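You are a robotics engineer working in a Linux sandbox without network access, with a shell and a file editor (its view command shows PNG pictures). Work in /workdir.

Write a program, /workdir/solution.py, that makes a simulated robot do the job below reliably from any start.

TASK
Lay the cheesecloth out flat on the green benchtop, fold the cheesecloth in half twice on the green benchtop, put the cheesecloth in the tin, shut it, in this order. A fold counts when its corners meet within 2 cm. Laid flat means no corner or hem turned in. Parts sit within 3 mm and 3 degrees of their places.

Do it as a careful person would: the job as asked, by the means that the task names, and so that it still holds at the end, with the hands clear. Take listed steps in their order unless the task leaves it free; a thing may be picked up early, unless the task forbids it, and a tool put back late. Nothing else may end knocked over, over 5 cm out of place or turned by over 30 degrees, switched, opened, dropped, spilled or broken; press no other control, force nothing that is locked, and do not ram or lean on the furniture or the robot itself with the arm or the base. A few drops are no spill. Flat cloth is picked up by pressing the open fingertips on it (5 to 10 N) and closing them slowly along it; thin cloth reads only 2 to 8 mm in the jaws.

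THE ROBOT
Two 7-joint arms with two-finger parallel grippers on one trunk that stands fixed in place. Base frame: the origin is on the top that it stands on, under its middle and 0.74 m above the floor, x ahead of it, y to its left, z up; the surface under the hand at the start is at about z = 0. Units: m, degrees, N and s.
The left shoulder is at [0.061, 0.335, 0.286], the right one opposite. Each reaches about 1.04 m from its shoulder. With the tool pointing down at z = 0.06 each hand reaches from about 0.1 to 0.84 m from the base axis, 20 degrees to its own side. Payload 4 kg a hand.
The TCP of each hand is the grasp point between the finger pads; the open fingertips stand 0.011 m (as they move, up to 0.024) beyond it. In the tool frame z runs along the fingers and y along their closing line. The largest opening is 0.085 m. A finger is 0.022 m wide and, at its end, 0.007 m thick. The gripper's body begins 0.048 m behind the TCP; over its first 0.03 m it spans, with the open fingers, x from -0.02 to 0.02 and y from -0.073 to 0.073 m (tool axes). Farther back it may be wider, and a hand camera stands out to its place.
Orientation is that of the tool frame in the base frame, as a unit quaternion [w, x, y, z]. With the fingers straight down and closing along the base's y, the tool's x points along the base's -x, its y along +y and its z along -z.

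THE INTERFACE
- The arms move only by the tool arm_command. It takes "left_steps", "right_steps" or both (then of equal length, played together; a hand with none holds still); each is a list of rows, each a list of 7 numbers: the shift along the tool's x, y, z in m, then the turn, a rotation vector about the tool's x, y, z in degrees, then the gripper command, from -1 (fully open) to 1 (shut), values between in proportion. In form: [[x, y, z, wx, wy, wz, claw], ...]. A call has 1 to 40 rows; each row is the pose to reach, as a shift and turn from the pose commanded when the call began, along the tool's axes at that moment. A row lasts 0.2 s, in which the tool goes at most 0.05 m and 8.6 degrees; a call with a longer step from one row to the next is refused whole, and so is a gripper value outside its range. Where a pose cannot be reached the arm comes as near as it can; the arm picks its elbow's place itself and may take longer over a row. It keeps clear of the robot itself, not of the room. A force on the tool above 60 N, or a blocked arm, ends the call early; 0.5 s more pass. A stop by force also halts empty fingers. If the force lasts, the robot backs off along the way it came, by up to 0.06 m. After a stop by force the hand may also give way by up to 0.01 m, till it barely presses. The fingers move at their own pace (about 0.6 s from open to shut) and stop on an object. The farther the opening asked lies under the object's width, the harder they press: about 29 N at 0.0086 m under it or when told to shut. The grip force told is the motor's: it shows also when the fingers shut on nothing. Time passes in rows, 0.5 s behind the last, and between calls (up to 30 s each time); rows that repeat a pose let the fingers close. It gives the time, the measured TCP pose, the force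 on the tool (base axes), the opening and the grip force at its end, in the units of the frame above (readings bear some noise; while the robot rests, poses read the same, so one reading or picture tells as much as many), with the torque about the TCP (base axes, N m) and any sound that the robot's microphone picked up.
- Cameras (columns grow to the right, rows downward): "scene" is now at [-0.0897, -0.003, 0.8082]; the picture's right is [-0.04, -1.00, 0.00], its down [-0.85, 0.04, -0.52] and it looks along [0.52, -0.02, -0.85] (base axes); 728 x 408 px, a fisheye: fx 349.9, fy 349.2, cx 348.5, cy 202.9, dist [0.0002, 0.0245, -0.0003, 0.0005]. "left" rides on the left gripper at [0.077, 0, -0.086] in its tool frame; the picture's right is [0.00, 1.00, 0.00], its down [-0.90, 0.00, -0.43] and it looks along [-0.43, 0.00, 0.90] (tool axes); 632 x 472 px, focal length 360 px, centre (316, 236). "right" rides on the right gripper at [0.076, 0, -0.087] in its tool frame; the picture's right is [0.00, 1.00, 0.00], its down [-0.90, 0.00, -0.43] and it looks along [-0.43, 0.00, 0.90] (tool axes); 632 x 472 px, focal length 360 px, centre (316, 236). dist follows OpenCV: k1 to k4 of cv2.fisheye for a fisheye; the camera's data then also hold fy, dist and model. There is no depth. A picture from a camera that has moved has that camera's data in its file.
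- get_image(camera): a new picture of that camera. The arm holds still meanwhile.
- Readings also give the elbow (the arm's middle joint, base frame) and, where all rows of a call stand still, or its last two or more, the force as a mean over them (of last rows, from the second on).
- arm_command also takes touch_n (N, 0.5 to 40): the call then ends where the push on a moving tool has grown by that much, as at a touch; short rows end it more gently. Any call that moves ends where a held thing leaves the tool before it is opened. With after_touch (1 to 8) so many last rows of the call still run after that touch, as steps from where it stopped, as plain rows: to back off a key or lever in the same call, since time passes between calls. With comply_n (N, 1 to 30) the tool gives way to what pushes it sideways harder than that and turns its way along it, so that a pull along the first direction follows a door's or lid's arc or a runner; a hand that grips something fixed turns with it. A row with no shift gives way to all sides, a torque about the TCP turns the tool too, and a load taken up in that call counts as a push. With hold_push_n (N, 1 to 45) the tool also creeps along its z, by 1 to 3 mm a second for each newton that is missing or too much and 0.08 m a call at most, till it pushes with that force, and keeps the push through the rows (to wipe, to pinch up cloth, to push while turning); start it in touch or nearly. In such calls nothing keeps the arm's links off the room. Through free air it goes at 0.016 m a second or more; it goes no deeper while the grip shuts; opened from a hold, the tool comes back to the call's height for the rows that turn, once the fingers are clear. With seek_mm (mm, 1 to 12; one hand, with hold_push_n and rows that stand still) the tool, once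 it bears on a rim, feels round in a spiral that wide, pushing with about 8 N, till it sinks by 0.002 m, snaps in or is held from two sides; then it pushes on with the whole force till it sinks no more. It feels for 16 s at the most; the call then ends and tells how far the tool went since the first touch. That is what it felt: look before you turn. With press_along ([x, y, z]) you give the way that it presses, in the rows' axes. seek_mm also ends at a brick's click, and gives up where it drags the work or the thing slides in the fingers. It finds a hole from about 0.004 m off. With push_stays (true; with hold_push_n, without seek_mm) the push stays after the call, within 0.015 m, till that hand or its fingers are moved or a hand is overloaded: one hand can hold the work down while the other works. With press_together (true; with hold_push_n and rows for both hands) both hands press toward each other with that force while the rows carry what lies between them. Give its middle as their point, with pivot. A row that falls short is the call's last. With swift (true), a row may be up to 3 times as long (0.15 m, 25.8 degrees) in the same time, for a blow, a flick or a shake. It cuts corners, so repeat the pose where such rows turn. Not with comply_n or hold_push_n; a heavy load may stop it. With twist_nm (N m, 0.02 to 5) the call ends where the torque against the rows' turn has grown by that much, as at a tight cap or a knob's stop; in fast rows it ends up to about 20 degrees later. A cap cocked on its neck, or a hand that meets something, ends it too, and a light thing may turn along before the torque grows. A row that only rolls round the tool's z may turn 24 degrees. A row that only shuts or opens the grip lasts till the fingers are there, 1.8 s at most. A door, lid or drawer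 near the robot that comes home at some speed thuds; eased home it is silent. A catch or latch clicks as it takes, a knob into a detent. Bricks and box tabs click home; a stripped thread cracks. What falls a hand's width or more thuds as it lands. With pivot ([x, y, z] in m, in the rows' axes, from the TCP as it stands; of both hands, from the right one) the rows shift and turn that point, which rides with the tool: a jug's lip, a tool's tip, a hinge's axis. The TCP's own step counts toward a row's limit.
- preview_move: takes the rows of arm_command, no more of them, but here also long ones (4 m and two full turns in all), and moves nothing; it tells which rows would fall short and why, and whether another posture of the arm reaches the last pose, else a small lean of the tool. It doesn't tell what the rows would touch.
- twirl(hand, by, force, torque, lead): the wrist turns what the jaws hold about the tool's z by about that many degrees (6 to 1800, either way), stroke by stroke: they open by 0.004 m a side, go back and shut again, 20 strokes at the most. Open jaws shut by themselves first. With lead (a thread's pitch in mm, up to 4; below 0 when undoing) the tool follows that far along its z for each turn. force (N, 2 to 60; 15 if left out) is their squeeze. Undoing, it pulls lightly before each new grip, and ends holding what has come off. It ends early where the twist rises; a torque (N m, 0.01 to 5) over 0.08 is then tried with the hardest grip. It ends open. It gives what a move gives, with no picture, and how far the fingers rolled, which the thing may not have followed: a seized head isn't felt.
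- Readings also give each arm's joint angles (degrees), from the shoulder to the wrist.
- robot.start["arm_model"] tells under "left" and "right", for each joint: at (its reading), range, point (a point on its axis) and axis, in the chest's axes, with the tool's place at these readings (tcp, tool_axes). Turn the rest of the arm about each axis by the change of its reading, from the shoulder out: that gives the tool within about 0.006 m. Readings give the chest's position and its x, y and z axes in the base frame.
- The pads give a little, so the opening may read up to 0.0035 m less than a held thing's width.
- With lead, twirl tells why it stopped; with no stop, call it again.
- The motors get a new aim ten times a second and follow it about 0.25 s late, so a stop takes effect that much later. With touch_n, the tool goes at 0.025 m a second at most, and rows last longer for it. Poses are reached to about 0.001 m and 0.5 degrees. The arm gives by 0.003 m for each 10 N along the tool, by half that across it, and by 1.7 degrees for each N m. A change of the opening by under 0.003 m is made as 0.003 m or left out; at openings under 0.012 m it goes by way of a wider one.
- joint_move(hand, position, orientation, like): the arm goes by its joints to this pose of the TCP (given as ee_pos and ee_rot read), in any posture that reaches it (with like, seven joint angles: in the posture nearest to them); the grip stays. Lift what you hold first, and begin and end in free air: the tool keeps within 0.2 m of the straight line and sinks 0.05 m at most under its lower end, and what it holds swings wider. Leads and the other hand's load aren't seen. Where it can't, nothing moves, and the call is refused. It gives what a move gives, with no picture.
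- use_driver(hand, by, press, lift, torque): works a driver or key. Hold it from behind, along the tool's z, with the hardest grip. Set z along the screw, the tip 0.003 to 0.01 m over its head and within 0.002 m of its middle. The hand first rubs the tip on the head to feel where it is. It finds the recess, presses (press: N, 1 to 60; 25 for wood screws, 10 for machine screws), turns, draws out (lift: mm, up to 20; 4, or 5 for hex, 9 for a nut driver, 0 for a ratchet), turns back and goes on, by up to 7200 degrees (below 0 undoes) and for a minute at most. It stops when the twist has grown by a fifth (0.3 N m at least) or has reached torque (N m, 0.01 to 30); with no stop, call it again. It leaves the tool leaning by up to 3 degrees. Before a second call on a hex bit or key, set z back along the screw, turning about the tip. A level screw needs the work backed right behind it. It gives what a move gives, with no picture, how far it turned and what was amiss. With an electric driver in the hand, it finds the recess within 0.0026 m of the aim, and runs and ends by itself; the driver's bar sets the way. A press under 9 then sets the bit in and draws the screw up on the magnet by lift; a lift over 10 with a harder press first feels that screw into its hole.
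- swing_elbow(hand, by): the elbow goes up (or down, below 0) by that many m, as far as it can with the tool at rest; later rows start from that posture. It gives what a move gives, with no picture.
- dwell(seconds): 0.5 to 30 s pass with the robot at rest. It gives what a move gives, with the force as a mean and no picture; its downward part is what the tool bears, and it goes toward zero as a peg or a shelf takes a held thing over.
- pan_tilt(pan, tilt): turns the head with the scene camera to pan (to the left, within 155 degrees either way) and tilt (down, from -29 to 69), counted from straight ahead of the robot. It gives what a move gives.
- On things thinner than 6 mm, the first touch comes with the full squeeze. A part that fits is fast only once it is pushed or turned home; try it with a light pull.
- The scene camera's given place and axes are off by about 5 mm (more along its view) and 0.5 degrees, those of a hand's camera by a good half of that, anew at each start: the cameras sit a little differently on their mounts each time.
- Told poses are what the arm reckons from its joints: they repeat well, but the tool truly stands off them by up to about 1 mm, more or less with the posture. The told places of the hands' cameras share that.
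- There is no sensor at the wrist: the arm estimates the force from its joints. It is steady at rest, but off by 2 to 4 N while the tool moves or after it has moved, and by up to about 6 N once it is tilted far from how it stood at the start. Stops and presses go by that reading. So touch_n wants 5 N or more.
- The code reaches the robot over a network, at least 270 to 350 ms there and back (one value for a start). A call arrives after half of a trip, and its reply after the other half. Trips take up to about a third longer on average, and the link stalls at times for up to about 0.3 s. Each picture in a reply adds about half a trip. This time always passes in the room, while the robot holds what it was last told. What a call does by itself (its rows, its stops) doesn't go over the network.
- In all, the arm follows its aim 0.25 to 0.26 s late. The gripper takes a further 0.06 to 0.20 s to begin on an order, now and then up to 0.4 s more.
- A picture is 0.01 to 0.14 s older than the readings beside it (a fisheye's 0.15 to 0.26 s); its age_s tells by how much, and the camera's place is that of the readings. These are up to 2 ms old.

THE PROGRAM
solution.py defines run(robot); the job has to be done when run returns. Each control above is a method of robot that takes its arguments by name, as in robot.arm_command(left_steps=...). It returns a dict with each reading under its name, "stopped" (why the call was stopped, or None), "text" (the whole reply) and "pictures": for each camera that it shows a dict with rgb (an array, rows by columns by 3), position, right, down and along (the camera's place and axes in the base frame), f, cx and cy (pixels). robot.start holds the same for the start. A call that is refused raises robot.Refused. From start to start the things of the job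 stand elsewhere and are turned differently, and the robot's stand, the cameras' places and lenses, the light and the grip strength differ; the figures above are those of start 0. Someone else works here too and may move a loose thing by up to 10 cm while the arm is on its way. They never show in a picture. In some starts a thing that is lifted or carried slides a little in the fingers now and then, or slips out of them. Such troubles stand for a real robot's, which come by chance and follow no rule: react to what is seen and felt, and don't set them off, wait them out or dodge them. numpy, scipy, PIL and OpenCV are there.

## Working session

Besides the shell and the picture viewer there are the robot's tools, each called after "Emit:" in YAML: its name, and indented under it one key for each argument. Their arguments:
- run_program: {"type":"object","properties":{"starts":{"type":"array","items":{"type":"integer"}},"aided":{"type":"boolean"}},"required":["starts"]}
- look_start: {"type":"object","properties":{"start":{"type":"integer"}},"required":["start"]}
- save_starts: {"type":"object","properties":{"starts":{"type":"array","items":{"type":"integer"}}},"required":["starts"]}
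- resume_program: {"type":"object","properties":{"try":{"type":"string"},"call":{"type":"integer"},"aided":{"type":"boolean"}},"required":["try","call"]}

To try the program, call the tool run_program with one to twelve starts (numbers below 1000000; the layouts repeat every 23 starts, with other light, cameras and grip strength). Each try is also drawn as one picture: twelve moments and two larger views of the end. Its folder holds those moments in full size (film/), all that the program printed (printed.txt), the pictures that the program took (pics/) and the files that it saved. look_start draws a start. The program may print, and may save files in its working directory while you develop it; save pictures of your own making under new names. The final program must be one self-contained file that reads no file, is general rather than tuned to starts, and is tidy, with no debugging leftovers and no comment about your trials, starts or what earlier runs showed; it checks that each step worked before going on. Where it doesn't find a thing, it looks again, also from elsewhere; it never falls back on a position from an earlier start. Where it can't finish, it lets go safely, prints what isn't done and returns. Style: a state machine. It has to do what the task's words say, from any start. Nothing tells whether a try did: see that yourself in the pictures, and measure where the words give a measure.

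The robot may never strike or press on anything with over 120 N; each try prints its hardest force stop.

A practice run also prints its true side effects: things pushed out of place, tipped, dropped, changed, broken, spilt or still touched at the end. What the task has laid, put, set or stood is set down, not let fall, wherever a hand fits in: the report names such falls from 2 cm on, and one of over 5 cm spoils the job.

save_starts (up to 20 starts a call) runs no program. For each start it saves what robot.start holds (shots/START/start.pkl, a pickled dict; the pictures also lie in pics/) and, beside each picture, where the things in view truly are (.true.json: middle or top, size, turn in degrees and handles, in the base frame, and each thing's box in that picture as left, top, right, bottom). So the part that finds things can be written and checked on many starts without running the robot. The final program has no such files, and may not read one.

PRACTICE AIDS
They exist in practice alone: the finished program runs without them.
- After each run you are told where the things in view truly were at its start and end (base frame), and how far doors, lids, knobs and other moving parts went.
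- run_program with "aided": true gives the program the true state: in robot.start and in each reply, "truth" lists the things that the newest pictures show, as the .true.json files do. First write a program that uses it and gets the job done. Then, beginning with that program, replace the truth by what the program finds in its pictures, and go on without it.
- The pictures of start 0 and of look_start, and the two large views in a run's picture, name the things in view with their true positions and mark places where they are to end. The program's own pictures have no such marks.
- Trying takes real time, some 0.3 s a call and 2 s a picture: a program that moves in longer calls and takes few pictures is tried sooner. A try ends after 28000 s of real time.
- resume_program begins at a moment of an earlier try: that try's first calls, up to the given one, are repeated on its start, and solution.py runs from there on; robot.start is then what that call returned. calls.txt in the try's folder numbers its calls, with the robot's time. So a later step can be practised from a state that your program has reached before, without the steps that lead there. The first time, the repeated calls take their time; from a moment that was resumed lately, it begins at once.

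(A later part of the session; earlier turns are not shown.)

```bash
cd /workdir; cat src/4_job.py
```

```text
# ---------------------------------------------------------------- the job

# The opening of jaws that are shut on nothing
EMPTY = 0.0006
# How far the top corner may seem from those under it: after one fold, after two, and in the tin
STRIP_GAP, PACKET_GAP, STOWED_GAP = 0.013, 0.017, 0.021
# No fresh attempt at folding is begun after so many seconds
TIME_LIMIT = 3600
STEPS = ("lay the cloth flat", "fold it once", "fold it again", "put it in the tin", "shut the tin")


class Job:
    """The state machine: each state is a method that returns the next one, or None at the end."""

    VISITS = {"survey": 14, "make_room": 10, "inspect": 250, "unfold": 20, "spread": 90, "check_flat": 80, "iron": 60,
              "fold_once": 25, "check_strip": 80, "fold_again": 25, "check_packet": 60, "pat": 40, "slide": 20,
              "stow": 20, "check_tin": 30, "take_out": 8, "bring_lid": 16, "shut": 10, "check_lid": 10, "finish": 2}

    def __init__(self, robot):
        self.robot = robot
        self.arms = Arms(robot)
        self.eyes = Eyes(robot, self.arms)
        self.dice = np.random.default_rng(0)
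        self.visits = Counter()
        self.done = 0
        self.folds = []
        self.place = self.cloth = self.corners = self.expected = self.sliding = self.top = None
        self.flaws, self.shortfall, self.ironings, self.pats = [], 0.0, 0, 0
        self.last_held, self.held_a_hem = None, False
        self.areas, self.stalls = [], 0

    def run(self):
        state = self.survey
        while state:
            name = state.__name__
            self.visits[name] += 1
            try:
                if self.visits[name] > self.VISITS[name]:
                    raise Stuck(f"'{name}' was tried too often")
                state = state()
            except (Setback, self.robot.Refused) as trouble:
                print(f"{name}: {trouble}")
                self.let_go()
                state = self.after(trouble)
            except Stuck as trouble:
                self.let_go()
                print(f"Stopped, as {trouble}. Not done: {', '.join(STEPS[self.done:])}.")
                return

    def after(self, trouble):
        """The state that looks at things anew after a setback."""
        if isinstance(trouble, Lost) or (self.place is None and self.done < 4):
            return self.survey
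        return self.bring_lid if self.done >= 4 else self.inspect

    # ------------------------------------------------------------ states

    def survey(self):
        eyes = self.eyes
        eyes.survey()
        if self.done >= 4:
            return self.bring_lid
        self.place, self.cloth = None, eyes.search_cloth()
        if eyes.hand is None:
            eyes.calibrate()
        eyes.tin, _ = eyes.measure(eyes.tin, False, eyes.hand)
        return self.make_room

    def make_room(self):
        """Choose where to spread the cloth, and move the lid aside if it lies there."""
        eyes = self.eyes
        heap = [bounding_rectangle(self.cloth.outline)] if self.cloth else []
        for place in workplaces(eyes)[::2]:
            free = clearance(place.outline(), eyes.lid.outline()) > LID_ROOM
            move = None if free else lid_move(eyes, [square(place.centre, place.yaw, CLOTH + 2 * LID_ROOM), *heap])
            if free or move:
                if move:
                    self.move_lid(*move, heap)
                self.place = place
                self.expected = (self.cloth.centre, place.yaw) if self.cloth else None
                return self.inspect
        raise Stuck("there is no room to lay the cloth flat")

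    def inspect(self):
        """Look at the cloth: is it a flat square, a strip that has been folded once, a packet, or none of these?"""
        self.cloth = self.look_at_cloth()
        if self.cloth is None:
            return self.check_tin
        shapes = ((FLAT, FLAT, self.check_flat), (FLAT, HALF, self.check_strip), (HALF, HALF, self.check_packet))
        for count, (long_side, short_side, check) in enumerate(shapes[:len(self.folds) + 1]):
            self.corners = self.cloth.shaped(long_side, short_side)
            if self.corners is not None and depth_inside(self.eyes.bench, self.corners).min() > 0:
                self.folds = self.folds[:count]
                return check
        return self.start_over()

    def unfold(self):
        """A packet that has turned out badly is opened by the top one of its loose corners."""
        tip = max(self.cloth.tips(), key=lambda tip: tip.xy @ sum(self.folds))
        self.folds = []
        options = [(pinch.cost, hand, pinch) for hand in HANDS for pinch in tip_pinches(hand, tip, 0, True, self.eyes)
                   if pinch.cost < 1]
        if not options:
            return self.spread
        self.expected, self.last_held = (self.place.centre, self.place.yaw), None
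        self.pull_out(*min(options, key=lambda option: option[0])[1:])
        return self.inspect

    def spread(self):
        """Hang the cloth up by two tips and lay it down; tips that were hidden come out that way.

        Chance has the more say in the choice of tips the longer the cloth has kept coming out the same.
        """
        self.stalls = self.stalls + 1 if any(abs(self.cloth.area - area) < 0.008 for area in self.areas[-2:]) else 0
        self.areas.append(self.cloth.area)
        self.ironings = 0
        layered = 0.36 < self.cloth.area / CLOTH ** 2 < 0.62

        def was_held(tip):
            return self.last_held is not None and np.linalg.norm(self.last_held - tip.xy, axis=1).min() < 0.07

        def bias(start, end):
            again = -1.0 if self.held_a_hem else math.inf if self.stalls else 1.5
            known = again if was_held(start) and was_held(end) else 0.0
            return known + 0.1 * min(self.stalls, 4) * self.dice.standard_normal()

        def top_only(tip):
            if was_held(tip):
                return layered and self.held_a_hem
            return layered and self.stalls > 0 and 65 < tip.opening < 130 and self.dice.random() < 0.7

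        grip = best_hem_grip(self.cloth, self.place, self.eyes, bias, top_only)
        self.expected, self.last_held, self.held_a_hem = (self.place.centre, self.place.yaw), None, False
        if grip is None or self.stalls % 5 == 4:
            self.pull_out(*self.single_pinch())
        else:
            self.pinch(grip[0])
            self.lay(grip[1])
        return self.inspect

    def check_flat(self):
        """See whether the cloth lies without a ridge, and with no corner or hem turned in."""
        before, self.flaws = self.shortfall, self.cloth.flaws(self.corners)
        self.shortfall = sum(self.cloth.blunting([edge for edge, _ in self.flaws]))
        in_vain = self.ironings >= (3 if self.shortfall < before - 0.004 else 1)
        if len(self.cloth.creases(0.006)) > 300 or (self.flaws and in_vain):
            return self.start_over()
        if self.flaws:
            return self.iron
        self.done, self.areas = 1, []
        return self.fold_once

    def iron(self):
        """Stroke turned corners and hems outward."""
        self.ironings += 1
        for edge, outward in self.flaws:
            options = [(stroke.cost + length(edge - SHOULDER[hand][:2]), hand, stroke) for hand in HANDS
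                       for stroke in strokes_at(hand, edge, outward, 0.055 if self.folds else 0.072)
                       if stroke.cost < 1 and fingers_fit(stroke, self.eyes)]
            if options:
                _, hand, stroke = min(options, key=lambda option: option[0])
                self.approach({hand: stroke.pose.but(xy=stroke.anchor, gap=0.0)})
                self.stroke({hand: stroke})
        return self.inspect

    def fold_once(self):
        fold = first_fold(self.corners, direction(self.place.yaw), self.eyes)
        if fold.cost == math.inf:
            return self.start_over()
        self.pinch(fold.pinches)
        self.fold_over(fold, FIRST)
        return self.inspect

    def check_strip(self):
        """See whether the corners meet at both ends of the strip."""
        loose = self.folds[0]
        self.flaws = self.cloth.flaws(self.corners)
        for aside in (leftward(loose), -leftward(loose)):
            corner = max(self.corners, key=lambda point: point @ (loose + aside))
            if self.eyes.corner(corner, unit(loose + aside)).gap() > (STRIP_GAP if self.ironings else 0.0085):
                self.flaws.append((corner - 0.014 * aside, heading(loose)))
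        if self.flaws:
            return self.iron if self.ironings < 2 else self.start_over()
        self.done = 2
        return self.fold_again

    def fold_again(self):
        def best(corners):
            return second_fold(corners, self.folds[0], self.eyes)

        fold = best(self.corners)[1]
        if fold.cost == math.inf:
            return self.make_way(shifts(), lambda corners, turn: best(corners)[0])
        self.pinch(fold.pinches)
        self.fold_over(fold, SECOND)
        return self.inspect

    def check_packet(self):
        """See whether the top corner of the packet meets the others."""
        if self.done < 3:
            verdict = self.judge_corner(PACKET_GAP + 0.003 * self.haste())
            if verdict != "meets":
                return self.pat if verdict == "sticks up" else self.start_over()
        self.done = 3
        return self.stow

    def pat(self):
        """Press down the top corner of the packet."""
        self.pats += 1
        outward, floor = unit(sum(self.folds)), self.eyes.floor_at(self.top)
        spots = [self.top - back * outward for back in (0.008, 0.016, 0.024)]
        options = [(cost + 20 * length(spot - self.top), hand, pose) for hand in HANDS for spot in spots
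                   for yaw in yaw_choices(hand, spot, heading(outward), 45)
                   for cost, pose in [eased(hand, Pose(spot, floor + 0.004, yaw, 0.014))]
                   if cost < 0.6 and (within_tin(pose, self.eyes) if floor else clear_of_boxes(pose, self.eyes))]
        if options:
            _, hand, pose = min(options, key=lambda option: option[0])
            self.approach({hand: pose})
            self.arms.move(Leg({hand: pose}, 0.01), touch=14)
            self.arms.lift([hand], 0.06)
        return self.check_tin if floor else self.check_packet

    def slide(self):
        """Press on the middle of the folded cloth and slide and turn it, as it is, to where the arms can go on with it."""
        arms, (hand, poses) = self.arms, self.sliding
        self.approach({hand: poses[0]})
        arms.move(Leg({hand: poses[0]}, 0.015))
        arms.send([arms.all([hand])] * 4, hold_push_n=6)
        for first in range(1, len(poses), 40):
            arms.send([{hand: pose.but(z=arms.pose[hand].z)} for pose in poses[first:first + 40]], hold_push_n=6)
        by, turn = arms.pose[hand].xy - poses[0].xy, arms.pose[hand].yaw - poses[0].yaw
        self.folds = [direction(heading(fold) + turn) for fold in self.folds]
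        self.expected, self.last_held = (arms.pose[hand].xy, heading(self.folds[-1])), self.last_held + by
        arms.lift([hand], 0.05)
        return self.inspect

    def stow(self):
        """Take the packet by its last crease and draw it over the rim into the tin."""
        across = self.folds[1]
        plan = plan_stowing(self.corners, across, self.eyes)
        if plan.cost > (3.0 if self.sliding else 0.25):
            return self.make_way(moves_to_tin(self.corners, across, self.eyes.tin),
                                 lambda corners, turn: plan_stowing(corners, direction(heading(across) + turn), self.eyes).cost)
        self.done, self.pats, hand = 2, 0, plan.hand
        self.pinch({hand: plan.pinch})
        halfway = between(self.arms.pose[hand], plan.path[0], 0.5).but(z=0.04)
        self.carry(*(Leg({hand: pose}, 0.015) for pose in (halfway, *plan.path[:3])))
        self.carry(*(Leg({hand: pose}, 0.012) for pose in plan.path[3:]))
        self.release([hand], 0.012 * plan.way, height=0.07)
        return self.check_tin

    def check_tin(self):
        """See whether the cloth lies inside the tin, and still folded."""
        eyes = self.eyes
        eyes.tin, view = eyes.measure(eyes.tin, False, eyes.hand)
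        self.cloth = find_cloth_in_tin(view, Grid(eyes.tin.centre, 0.19, 0.001), eyes.tin, TIN_FLOOR + 0.005)
        if self.cloth is None:
            self.expected = None
            return self.inspect
        self.corners = self.cloth.shaped(HALF, HALF)
        if len(self.folds) < 2 or self.corners is None:
            return self.take_out
        if self.done < 4:
            verdict = self.judge_corner(STOWED_GAP + 0.004 * self.haste())
            if verdict == "sticks up":
                return self.pat
            if verdict == "apart":
                print("check_tin: the corners have come apart")
                if self.haste() < 1:
                    return self.take_out
        self.done = 4
        return self.bring_lid

    def take_out(self):
        """The cloth lies in the tin, but not folded: back onto the benchtop with it."""
        if self.haste() >= 1:
            raise Stuck("the time is up")
        self.folds, self.done, self.areas = [], 0, []
        hand, tin = self.eyes.hand, self.eyes.tin
        spots = square(tin.centre, tin.yaw, 0.12)
        anchor = min([*spots, *(spots + np.roll(spots, 1, axis=0)) / 2, tin.centre], key=lambda spot: length(spot - self.cloth.centre))
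        self.expected = self.place.centre, self.place.yaw
        self.pull_out(hand, min(pinches_at(hand, anchor, tin.yaw, TOP_LAYER), key=lambda pinch: pinch.cost))
        return self.inspect

    def bring_lid(self):
        """Get the lid onto the benchtop within reach of the hand at the tin."""
        eyes = self.eyes
        on_tin = clearance(eyes.lid.outline(), eyes.tin.outline()) < 0.005
        effort = max(lid_grip(eyes.hand, eyes.lid, self.seat())[0], viewpoint(eyes.hand, eyes.lid.centre, LID_PLATE + 0.42, eyes.lid.yaw, 90.0)[0])
        if not on_tin and effort < 0.5 + 0.05 * self.visits["bring_lid"]:
            return self.shut
        move = lid_move(eyes, [], eyes.hand)
        if move is None:
            raise Stuck("the lid is out of reach")
        self.move_lid(*move, [])
        return self.check_tin if on_tin else self.bring_lid

    def shut(self):
        """Measure the tin and the lid with the same camera, and lower the one into the other."""
        eyes, hand = self.eyes, self.eyes.hand
        eyes.tin, _ = eyes.measure(eyes.tin, False, hand)
        eyes.lid, _ = eyes.measure(eyes.lid, True, hand)
        if lid_grip(hand, eyes.lid, self.seat())[0] > 1.5:
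            return self.bring_lid
        self.carry_lid(hand, self.seat(), TIN_RIM + 0.01)
        return self.check_lid

    def check_lid(self):
        """See whether the lid sits level, low and square in the tin."""
        eyes, seat = self.eyes, self.seat()
        lid = eyes.lid = eyes.measure(eyes.lid, True, eyes.hand)[0]
        if (length(lid.centre - seat.centre) > 0.008 or abs(wrap(lid.yaw - seat.yaw, 90)) > 3
                or lid.z > seat.z + 0.0035 or lid.tilt() > 1.2):
            raise Setback("the lid does not sit in the tin")
        self.done = 5
        return self.finish

    def finish(self):
        with suppress(Setback):
            self.arms.travel({hand: rest_pose(hand) for hand in HANDS})
        print("Done: the cloth is folded twice and lies in the shut tin.")

    # ------------------------------------------------------------ handling the cloth

    def look_at_cloth(self):
        """The cloth as a hand camera sees it from above, or None where it is not on the benchtop."""
        eyes, cloth = self.eyes, None
        for attempt in range(4):
            if self.expected is None:
                cloth = eyes.search_cloth()
                if cloth is None:
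                    return None
                self.expected = cloth.centre, self.place.yaw
            centre, yaw = self.expected
            height = (0.6, 0.5, 0.42)[len(self.folds)] if attempt == 0 else 0.62
            view = eyes.look_down(centre, height, yaw, 180.0)
            if eyes.boxes_moved(view):
                raise Lost("the tin or the lid has moved")
            cloth = eyes.cloth_in(view, centre, 0.36, 0.001)
            if cloth and (cloth.whole or attempt >= 2):
                return cloth
            if cloth:
                a, b, c, _ = bounding_rectangle(cloth.outline)
                self.expected = (a + c) / 2, heading(min(b - a, c - b, key=length))
            else:
                self.expected = None
        return cloth

    def judge_corner(self, limit):
        """Whether the packet's top corner "meets" the others, lies "apart" from them, or "sticks up" and wants a pat."""
        self.folds = [crease_of(self.corners, fold)[1] for fold in self.folds]
        outward = unit(sum(self.folds))
        corner = self.eyes.corner(max(self.corners, key=lambda point: point @ outward), outward)
        self.top = corner.top
        if corner.gap() > limit:
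            return "apart"
        distance = math.hypot(0.7 * corner.gap(), self.eyes.top_height(corner, outward))
        if distance > 0.016 and self.pats < (1 if distance < limit + 0.003 else 2):
            return "sticks up"
        return "meets" if distance < limit + 0.003 else "apart"

    def haste(self):
        """From 0 to 1 as the time runs out; the checks then leave less room for error."""
        return min(1.0, ramp(self.arms.reading["t"], 0.4 * TIME_LIMIT, TIME_LIMIT))

    def approach(self, poses):
        """Bring these hands over their poses, and the other one out of the way."""
        idle = {hand: rest_pose(hand) for hand in HANDS if hand not in poses}
        self.arms.travel({**idle, **{hand: pose.but(z=0.065) for hand, pose in poses.items()}})

    def pinch(self, pinches):
        """Press the open fingers on the cloth, close them along it, and make sure that they hold it."""
        arms = self.arms
        grip = min((pinch.grip for pinch in pinches.values()), key=lambda grip: grip.push)
        self.approach({hand: pinch.pose for hand, pinch in pinches.items()})
        arms.move({hand: pinch.pose.but(z=0.002 + tip_height(pinch.pose.gap, grip.tilt) if grip.rock else 0.006) for hand, pinch in pinches.items()}, touch=14)
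        if max(arms.pose[hand].z for hand in pinches) > 0.035:
            raise Setback("the fingers met something above the cloth")
        arms.send([arms.all(pinches)] * (5 if grip.rock else 4), hold_push_n=grip.push)
        closing = [{hand: pinch.closing(arms.pose[hand], share) for hand, pinch in pinches.items()}
                   for share in (*np.linspace(0, 1, grip.rows + 1)[1:], 1.0)]
        if arms.send(closing, hold_push_n=grip.push)[0] < len(closing) - 1:
            raise Setback("the fingers were stopped as they closed")
        arms.move(Leg({hand: arms.pose[hand].but(z=arms.pose[hand].z + 0.02, lean=pinch.untilted() if grip.rock else arms.pose[hand].lean)
                       for hand, pinch in pinches.items()}, 0.01 if grip.rock else 0.04), within=1.0)
        if min(map(arms.opening, pinches)) < EMPTY:
            raise Setback("the fingers closed on nothing")

    def carry(self, *legs):
        """Move with a load, which must stay in the fingers."""
        hands = {hand for leg in legs for hand in leg.poses}
        if not self.arms.move(*legs, watch=True) or min(map(self.arms.opening, hands)) < EMPTY:
            raise Setback("the load slipped out of the fingers")

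    def release(self, hands, sweep, slide=0.0, height=0.04):
        """Open the fingers, sliding meanwhile, and sweep on to tip the pleat that they held outward."""
        opened = {hand: pose.shifted(slide) for hand, pose in self.arms.all(hands, gap=max(0.03, 2 * length(slide))).items()}
        swept = {hand: pose.shifted(sweep) for hand, pose in opened.items()}
        self.arms.move(Leg(opened, rows=3), Leg(swept, 0.008), {hand: pose.but(z=height) for hand, pose in swept.items()})

    def smooth_hem(self, holds, outward):
        """Iron the pleats out of the hem that the hands have just let go of at these poses."""
        strokes = {}
        for hand, pose in holds.items():
            options = strokes_at(hand, pose.xy + (BITE + 0.004) * outward, heading(outward), STROKE.bite)
            stroke = min(options, key=lambda option: abs(option.pose.yaw - pose.yaw))
            if abs(stroke.pose.yaw - pose.yaw) < 45 and stroke.cost < 1 and fingers_fit(stroke, self.eyes):
                strokes[hand] = stroke
        if strokes:
            self.stroke(strokes)

    def stroke(self, strokes):
        """Press the shut fingers on the cloth and open them so that only the outer one moves."""
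        arms = self.arms
        shut = {hand: stroke.pose.but(xy=stroke.anchor, gap=0.0) for hand, stroke in strokes.items()}
        arms.move(Leg({hand: pose.but(z=0.04) for hand, pose in shut.items()}, rows=3),
                  Leg({hand: pose.but(z=0.007 + 0.002 * len(self.folds) ** 2) for hand, pose in shut.items()}, 0.015))
        arms.send([arms.all(strokes)] * 4, hold_push_n=STROKE.push)
        arms.send([{hand: arms.pose[hand].shifted((stroke.pose.xy - stroke.anchor) * share, gap=stroke.pose.gap * share,
                                                  z=arms.pose[hand].z - retreat(stroke.pose.gap * share))
                    for hand, stroke in strokes.items()} for share in (*np.linspace(0.125, 1, 8), 1.0)],
                  hold_push_n=STROKE.push)
        arms.lift(strokes, 0.04)

    def lay(self, yaws):
        """Hang the cloth up, draw it taut between the hands, and lay it down away from the robot."""
        arms, place = self.arms, self.place

        def poses(span, stage):
            return {hand: place.holding(hand, span, yaws[hand], stage)[1] for hand in HANDS}

        def held_span():
            return length(arms.pose["left"].xy - arms.pose["right"].xy)

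        top = place.stages()[0]
        room = min(clearance(place.outline(), box.outline()) for box in (self.eyes.tin, self.eyes.lid))
        widest = next((span for span in np.arange(min(WIDEST_HOLD, CLOTH + 2 * room - 0.06), CLOTH, -0.02)
                       if all(place.holding(hand, span, yaws[hand], top)[0] < 0.8 for hand in HANDS)), CLOTH)
        self.carry(Leg(arms.all(z=0.1), 0.025))
        if held_span() < NARROWEST_HOLD:
            apart = unit(arms.pose["left"].xy - arms.pose["right"].xy) * (NARROWEST_HOLD - held_span()) / 2
            if not arms.move(Leg({hand: arms.pose[hand].shifted(SIDE[hand] * apart) for hand in HANDS}, 0.004), touch=8):
                self.open_and_rise(["right"], 0.04, 0.03)
                arms.travel({"right": rest_pose("right")})
                return self.trail("left")
        self.carry(Leg(poses(np.clip(held_span() - 0.008, NARROWEST_HOLD, widest), top), 0.03))
        span = widest if arms.move(Leg(poses(widest, top), 0.004), touch=6) else held_span() - 0.006
        a_hem = span < CLOTH - 0.005
        self.carry(*(Leg(poses(span, stage), 0.025 if stage[0] else 0.01)
                     for stage in place.stages(HEM_DROP if a_hem else DIAGONAL_DROP)))
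        holds = arms.all()
        self.last_held = np.array([pose.xy for pose in holds.values()])
        self.release(HANDS, 0.02 * direction(place.yaw))
        if a_hem:
            self.smooth_hem(holds, direction(place.yaw))

    def single_pinch(self):
        """A hand and a good tip for it alone, or else the middle of the cloth."""
        options = [(pinch.cost - tip.merit + 0.2 * self.dice.standard_normal(), hand, pinch) for tip in self.cloth.tips()
                   for hand in HANDS for pinch in tip_pinches(hand, tip, 0, self.stalls % 2 == 1, self.eyes)]
        options += [(pinch.cost + 2, hand, pinch) for hand in HANDS for inward in (0, 90)
                    for pinch in pinches_at(hand, self.cloth.centre, inward, TOP_LAYER)]
        options = [option for option in options if option[2].cost < 1.2 and fingers_fit(option[2], self.eyes)]
        if not options:
            raise Stuck("the cloth is out of reach")
        return min(options, key=lambda option: option[0])[1:]

    def pull_out(self, hand, pinch):
        """Hang the cloth up by one point and trail it slantwise over the workplace."""
        self.pinch({hand: pinch})
        self.trail(hand)

    def trail(self, hand):
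        yaw = nearest_yaw(hand, self.place.centre, self.arms.pose[hand].yaw, 90)
        path = [eased(hand, Pose(self.place.point(ahead, SIDE[hand] * left), z, yaw, 0.0), z < 0.1)[1]
                for ahead, left, z in ((-0.13, -0.15, 0.40), (0.0, 0.0, 0.2), (0.1, 0.13, 0.04), (0.12, 0.15, 0.008))]
        self.carry(Leg({hand: eased(hand, self.arms.pose[hand].but(z=0.3, lean=(0.0, 0.0)), False)[1]}, 0.03),
                   Leg({hand: path[0]}, 0.03, arc=True), *(Leg({hand: pose}, 0.025) for pose in path[1:]))
        self.release([hand], 0.02 * direction(self.place.yaw))

    def fold_over(self, fold, style):
        """Carry the pinched hem over, so high that the cloth hangs and drags nothing along."""
        self.folds.append(fold.across)
        self.expected = fold.outline.mean(axis=0), heading(fold.across)
        self.sliding, self.ironings, self.pats = None, 0, 0
        self.last_held, self.held_a_hem = fold.outline[2:], len(self.folds) == 1
        starts = self.arms.all(fold.pinches)
        self.carry(*(Leg({hand: between(starts[hand], top, share).but(z=z) for hand, top in fold.tops.items()}, 0.02)
                     for share, z in ((0.35, 0.48 * style.height), (1.0, style.height))),
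                   *(Leg({hand: between(fold.tops[hand], goal, share).but(z=z + 0.0002 * length(goal.lean))
                          for hand, goal in fold.goals.items()}, step)
                     for share, z, step in ((0.6, 0.48 * style.height, 0.02), (0.94, style.rest + 0.012, 0.02), (1.0, style.rest, 0.007))))
        self.release(list(fold.pinches), style.sweep * fold.across, style.slide * fold.across)

    def make_way(self, moves, cost_there):
        """The state that goes on where the next step cannot be done as the folded cloth lies."""
        self.sliding = plan_sliding(self.corners, moves, cost_there, self.eyes)
        return self.slide if self.sliding else self.start_over()

    def start_over(self):
        """The state that begins to lay the cloth flat anew."""
        self.done = 0
        if self.haste() >= 1:
            raise Stuck("the time is up")
        if len(self.folds) == 2 and self.cloth.area < 0.4 * CLOTH ** 2:
            return self.unfold
        self.folds = []
        return self.spread

    # ------------------------------------------------------------ handling the lid

    def seat(self):
        """The lid as it lies in the shut tin."""
        return replace(self.eyes.tin, size=LID, z=TIN_RIM + LID_PLATE - LID_PLUG, slope=(0.0, 0.0))

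    def move_lid(self, hand, spot, obstacles):
        """Put the lid on a free spot, carrying it no higher than the things on the way demand."""
        eyes = self.eyes
        eyes.lid, _ = eyes.measure(eyes.lid, True, hand)
        _, start, end = lid_grip(hand, eyes.lid, spot)
        free = all(clearance(outline, other) > 0.005 for _, outline in lid_way(hand, eyes.lid, start, end)
                   for other in (eyes.tin.outline(), *obstacles))
        self.carry_lid(hand, spot, 0.015 if free else 0.075)

    def carry_lid(self, hand, goal, height):
        """Take the lid by its knob, carry it with its underside at that height, and set it down at the goal."""
        arms, eyes = self.arms, self.eyes
        _, start, end = lid_grip(hand, eyes.lid, goal)
        arms.travel({hand: start.but(z=start.z + 0.042)})
        if not arms.move({hand: start}, touch=14):
            raise Setback("the fingers met something at the knob")
        arms.move(Leg({hand: start.but(gap=KNOB + 0.01)}), Leg({hand: start.but(gap=0.0)}, rows=2))
        if abs(arms.opening(hand) - KNOB) > 0.004:
            raise Setback("the knob is not between the fingers")
        start, end = start.but(gap=0.0), end.but(gap=0.0)
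        above = max(end.z - goal.z + LID_PLATE + height, start.z + 0.012)
        try:
            self.carry(Leg({hand: start.but(z=above)}, 0.015),
                       *(Leg({hand: pose.but(z=above)}, 0.025) for pose, _ in lid_way(hand, eyes.lid, start, end)[1:]),
                       Leg({hand: end.but(z=min(above, end.z + 0.014))}, 0.015, rows=3))
        except Setback:
            eyes.lid = replace(eyes.lid, centre=arms.pose[hand].xy, yaw=eyes.lid.yaw + arms.pose[hand].yaw - start.yaw)
            raise
        eyes.lid = goal
        arms.move(Leg({hand: end.but(z=end.z - 0.001)}, 0.003), touch=20)
        self.open_and_rise([hand], 0.075, 0.1)

    # ------------------------------------------------------------ letting go

    def open_and_rise(self, hands, gap, by):
        self.arms.move(Leg(self.arms.all(hands, gap=gap), rows=2), within=1.0)
        self.arms.lift(hands, by)

    def let_go(self):
        """Lower whatever the hands hold until it rests, open them and lift them clear."""
        arms = self.arms
        try:
            for hand in HANDS:
                if arms.gap[hand] == 0 and arms.opening(hand) > EMPTY and arms.pose[hand].z > 0.015:
                    arms.move({hand: arms.pose[hand].but(z=min(arms.pose[hand].z, 0.12))}, within=1.0)
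                    arms.move({hand: arms.pose[hand].but(z=0.012)}, touch=14, within=1.0)
            for hand in HANDS:
                if arms.pose[hand].z < 0.13 or arms.gap[hand] == 0:
                    self.open_and_rise([hand], max(arms.gap[hand], arms.opening(hand) + 0.03), max(0.0, 0.13 - arms.pose[hand].z))
        except (Setback, self.robot.Refused) as trouble:
            print(f"letting go: {trouble}")


def run(robot):
    Job(robot).run()
```

Emit:
resume_program:
  try: "104_start384"
  call: 103
  aided: true

```text
start 384: the program ran to its end; ended at 284 s after 9 calls; force stops 0; side effects: none; picture: runs/119_start384/film.png
truly, at the start (base frame, m): cheesecloth middle [0.419, -0.075, 0.018], its own corners [[0.356, -0.158, 0.001], [0.34, -0.028, 0.001], [0.341, -0.03, 0.013], [0.549, -0.152, 0.001]], 28% lying open; green benchtop top [0.28, -0.05, 0.0], turned -90.0 degrees; cloth tin top [0.439, 0.36, 0.004], turned -14.0 degrees; tin middle [0.439, 0.36, 0.023], turned -14.0 degrees; blue tin lid middle [0.453, -0.452, 0.022], turned -162.0 degrees
truly, at the end (base frame, m): cheesecloth middle [0.434, 0.35, 0.009], its own corners [[0.332, 0.286, 0.01], [0.333, 0.287, 0.019], [0.33, 0.306, 0.023], [0.334, 0.282, 0.005]], 26% lying open; green benchtop top [0.28, -0.05, 0.0], turned -90.0 degrees; cloth tin top [0.439, 0.36, 0.004], turned -14.0 degrees; tin middle [0.439, 0.36, 0.023], turned -14.0 degrees; blue tin lid middle [0.453, -0.452, 0.022], turned -162.0 degrees
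```

Emit:
resume_program:
  try: "104_start384"
  call: 103
  aided: true

```text
start 384: the program ran to its end; ended at 285 s after 9 calls; force stops 0; side effects: none; picture: runs/120_start384/film.png
truly, at the start (base frame, m): cheesecloth middle [0.419, -0.075, 0.018], its own corners [[0.356, -0.158, 0.001], [0.34, -0.028, 0.001], [0.341, -0.03, 0.013], [0.549, -0.152, 0.001]], 28% lying open; green benchtop top [0.28, -0.05, 0.0], turned -90.0 degrees; cloth tin top [0.439, 0.36, 0.004], turned -14.0 degrees; tin middle [0.439, 0.36, 0.023], turned -14.0 degrees; blue tin lid middle [0.453, -0.452, 0.022], turned -162.0 degrees
truly, at the end (base frame, m): cheesecloth middle [0.434, 0.35, 0.009], its own corners [[0.332, 0.287, 0.009], [0.333, 0.287, 0.018], [0.328, 0.308, 0.022], [0.333, 0.282, 0.005]], 26% lying open; green benchtop top [0.28, -0.05, 0.0], turned -90.0 degrees; cloth tin top [0.439, 0.36, 0.004], turned -14.0 degrees; tin middle [0.439, 0.36, 0.023], turned -14.0 degrees; blue tin lid middle [0.453, -0.452, 0.022], turned -162.0 degrees
```

Emit:
resume_program:
  try: "104_start384"
  call: 103
  aided: true

```text
start 384: the program ran to its end; ended at 286 s after 9 calls; force stops 0; side effects: none; picture: runs/121_start384/film.png
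truly, at the start (base frame, m): cheesecloth middle [0.419, -0.075, 0.018], its own corners [[0.356, -0.158, 0.001], [0.34, -0.028, 0.001], [0.341, -0.03, 0.013], [0.549, -0.152, 0.001]], 28% lying open; green benchtop top [0.28, -0.05, 0.0], turned -90.0 degrees; cloth tin top [0.439, 0.36, 0.004], turned -14.0 degrees; tin middle [0.439, 0.36, 0.023], turned -14.0 degrees; blue tin lid middle [0.453, -0.452, 0.022], turned -162.0 degrees
truly, at the end (base frame, m): cheesecloth middle [0.433, 0.35, 0.009], its own corners [[0.33, 0.287, 0.01], [0.334, 0.287, 0.02], [0.329, 0.307, 0.024], [0.331, 0.282, 0.005]], 26% lying open; green benchtop top [0.28, -0.05, 0.0], turned -90.0 degrees; cloth tin top [0.439, 0.36, 0.004], turned -14.0 degrees; tin middle [0.439, 0.36, 0.023], turned -14.0 degrees; blue tin lid middle [0.453, -0.452, 0.022], turned -162.0 degrees
```

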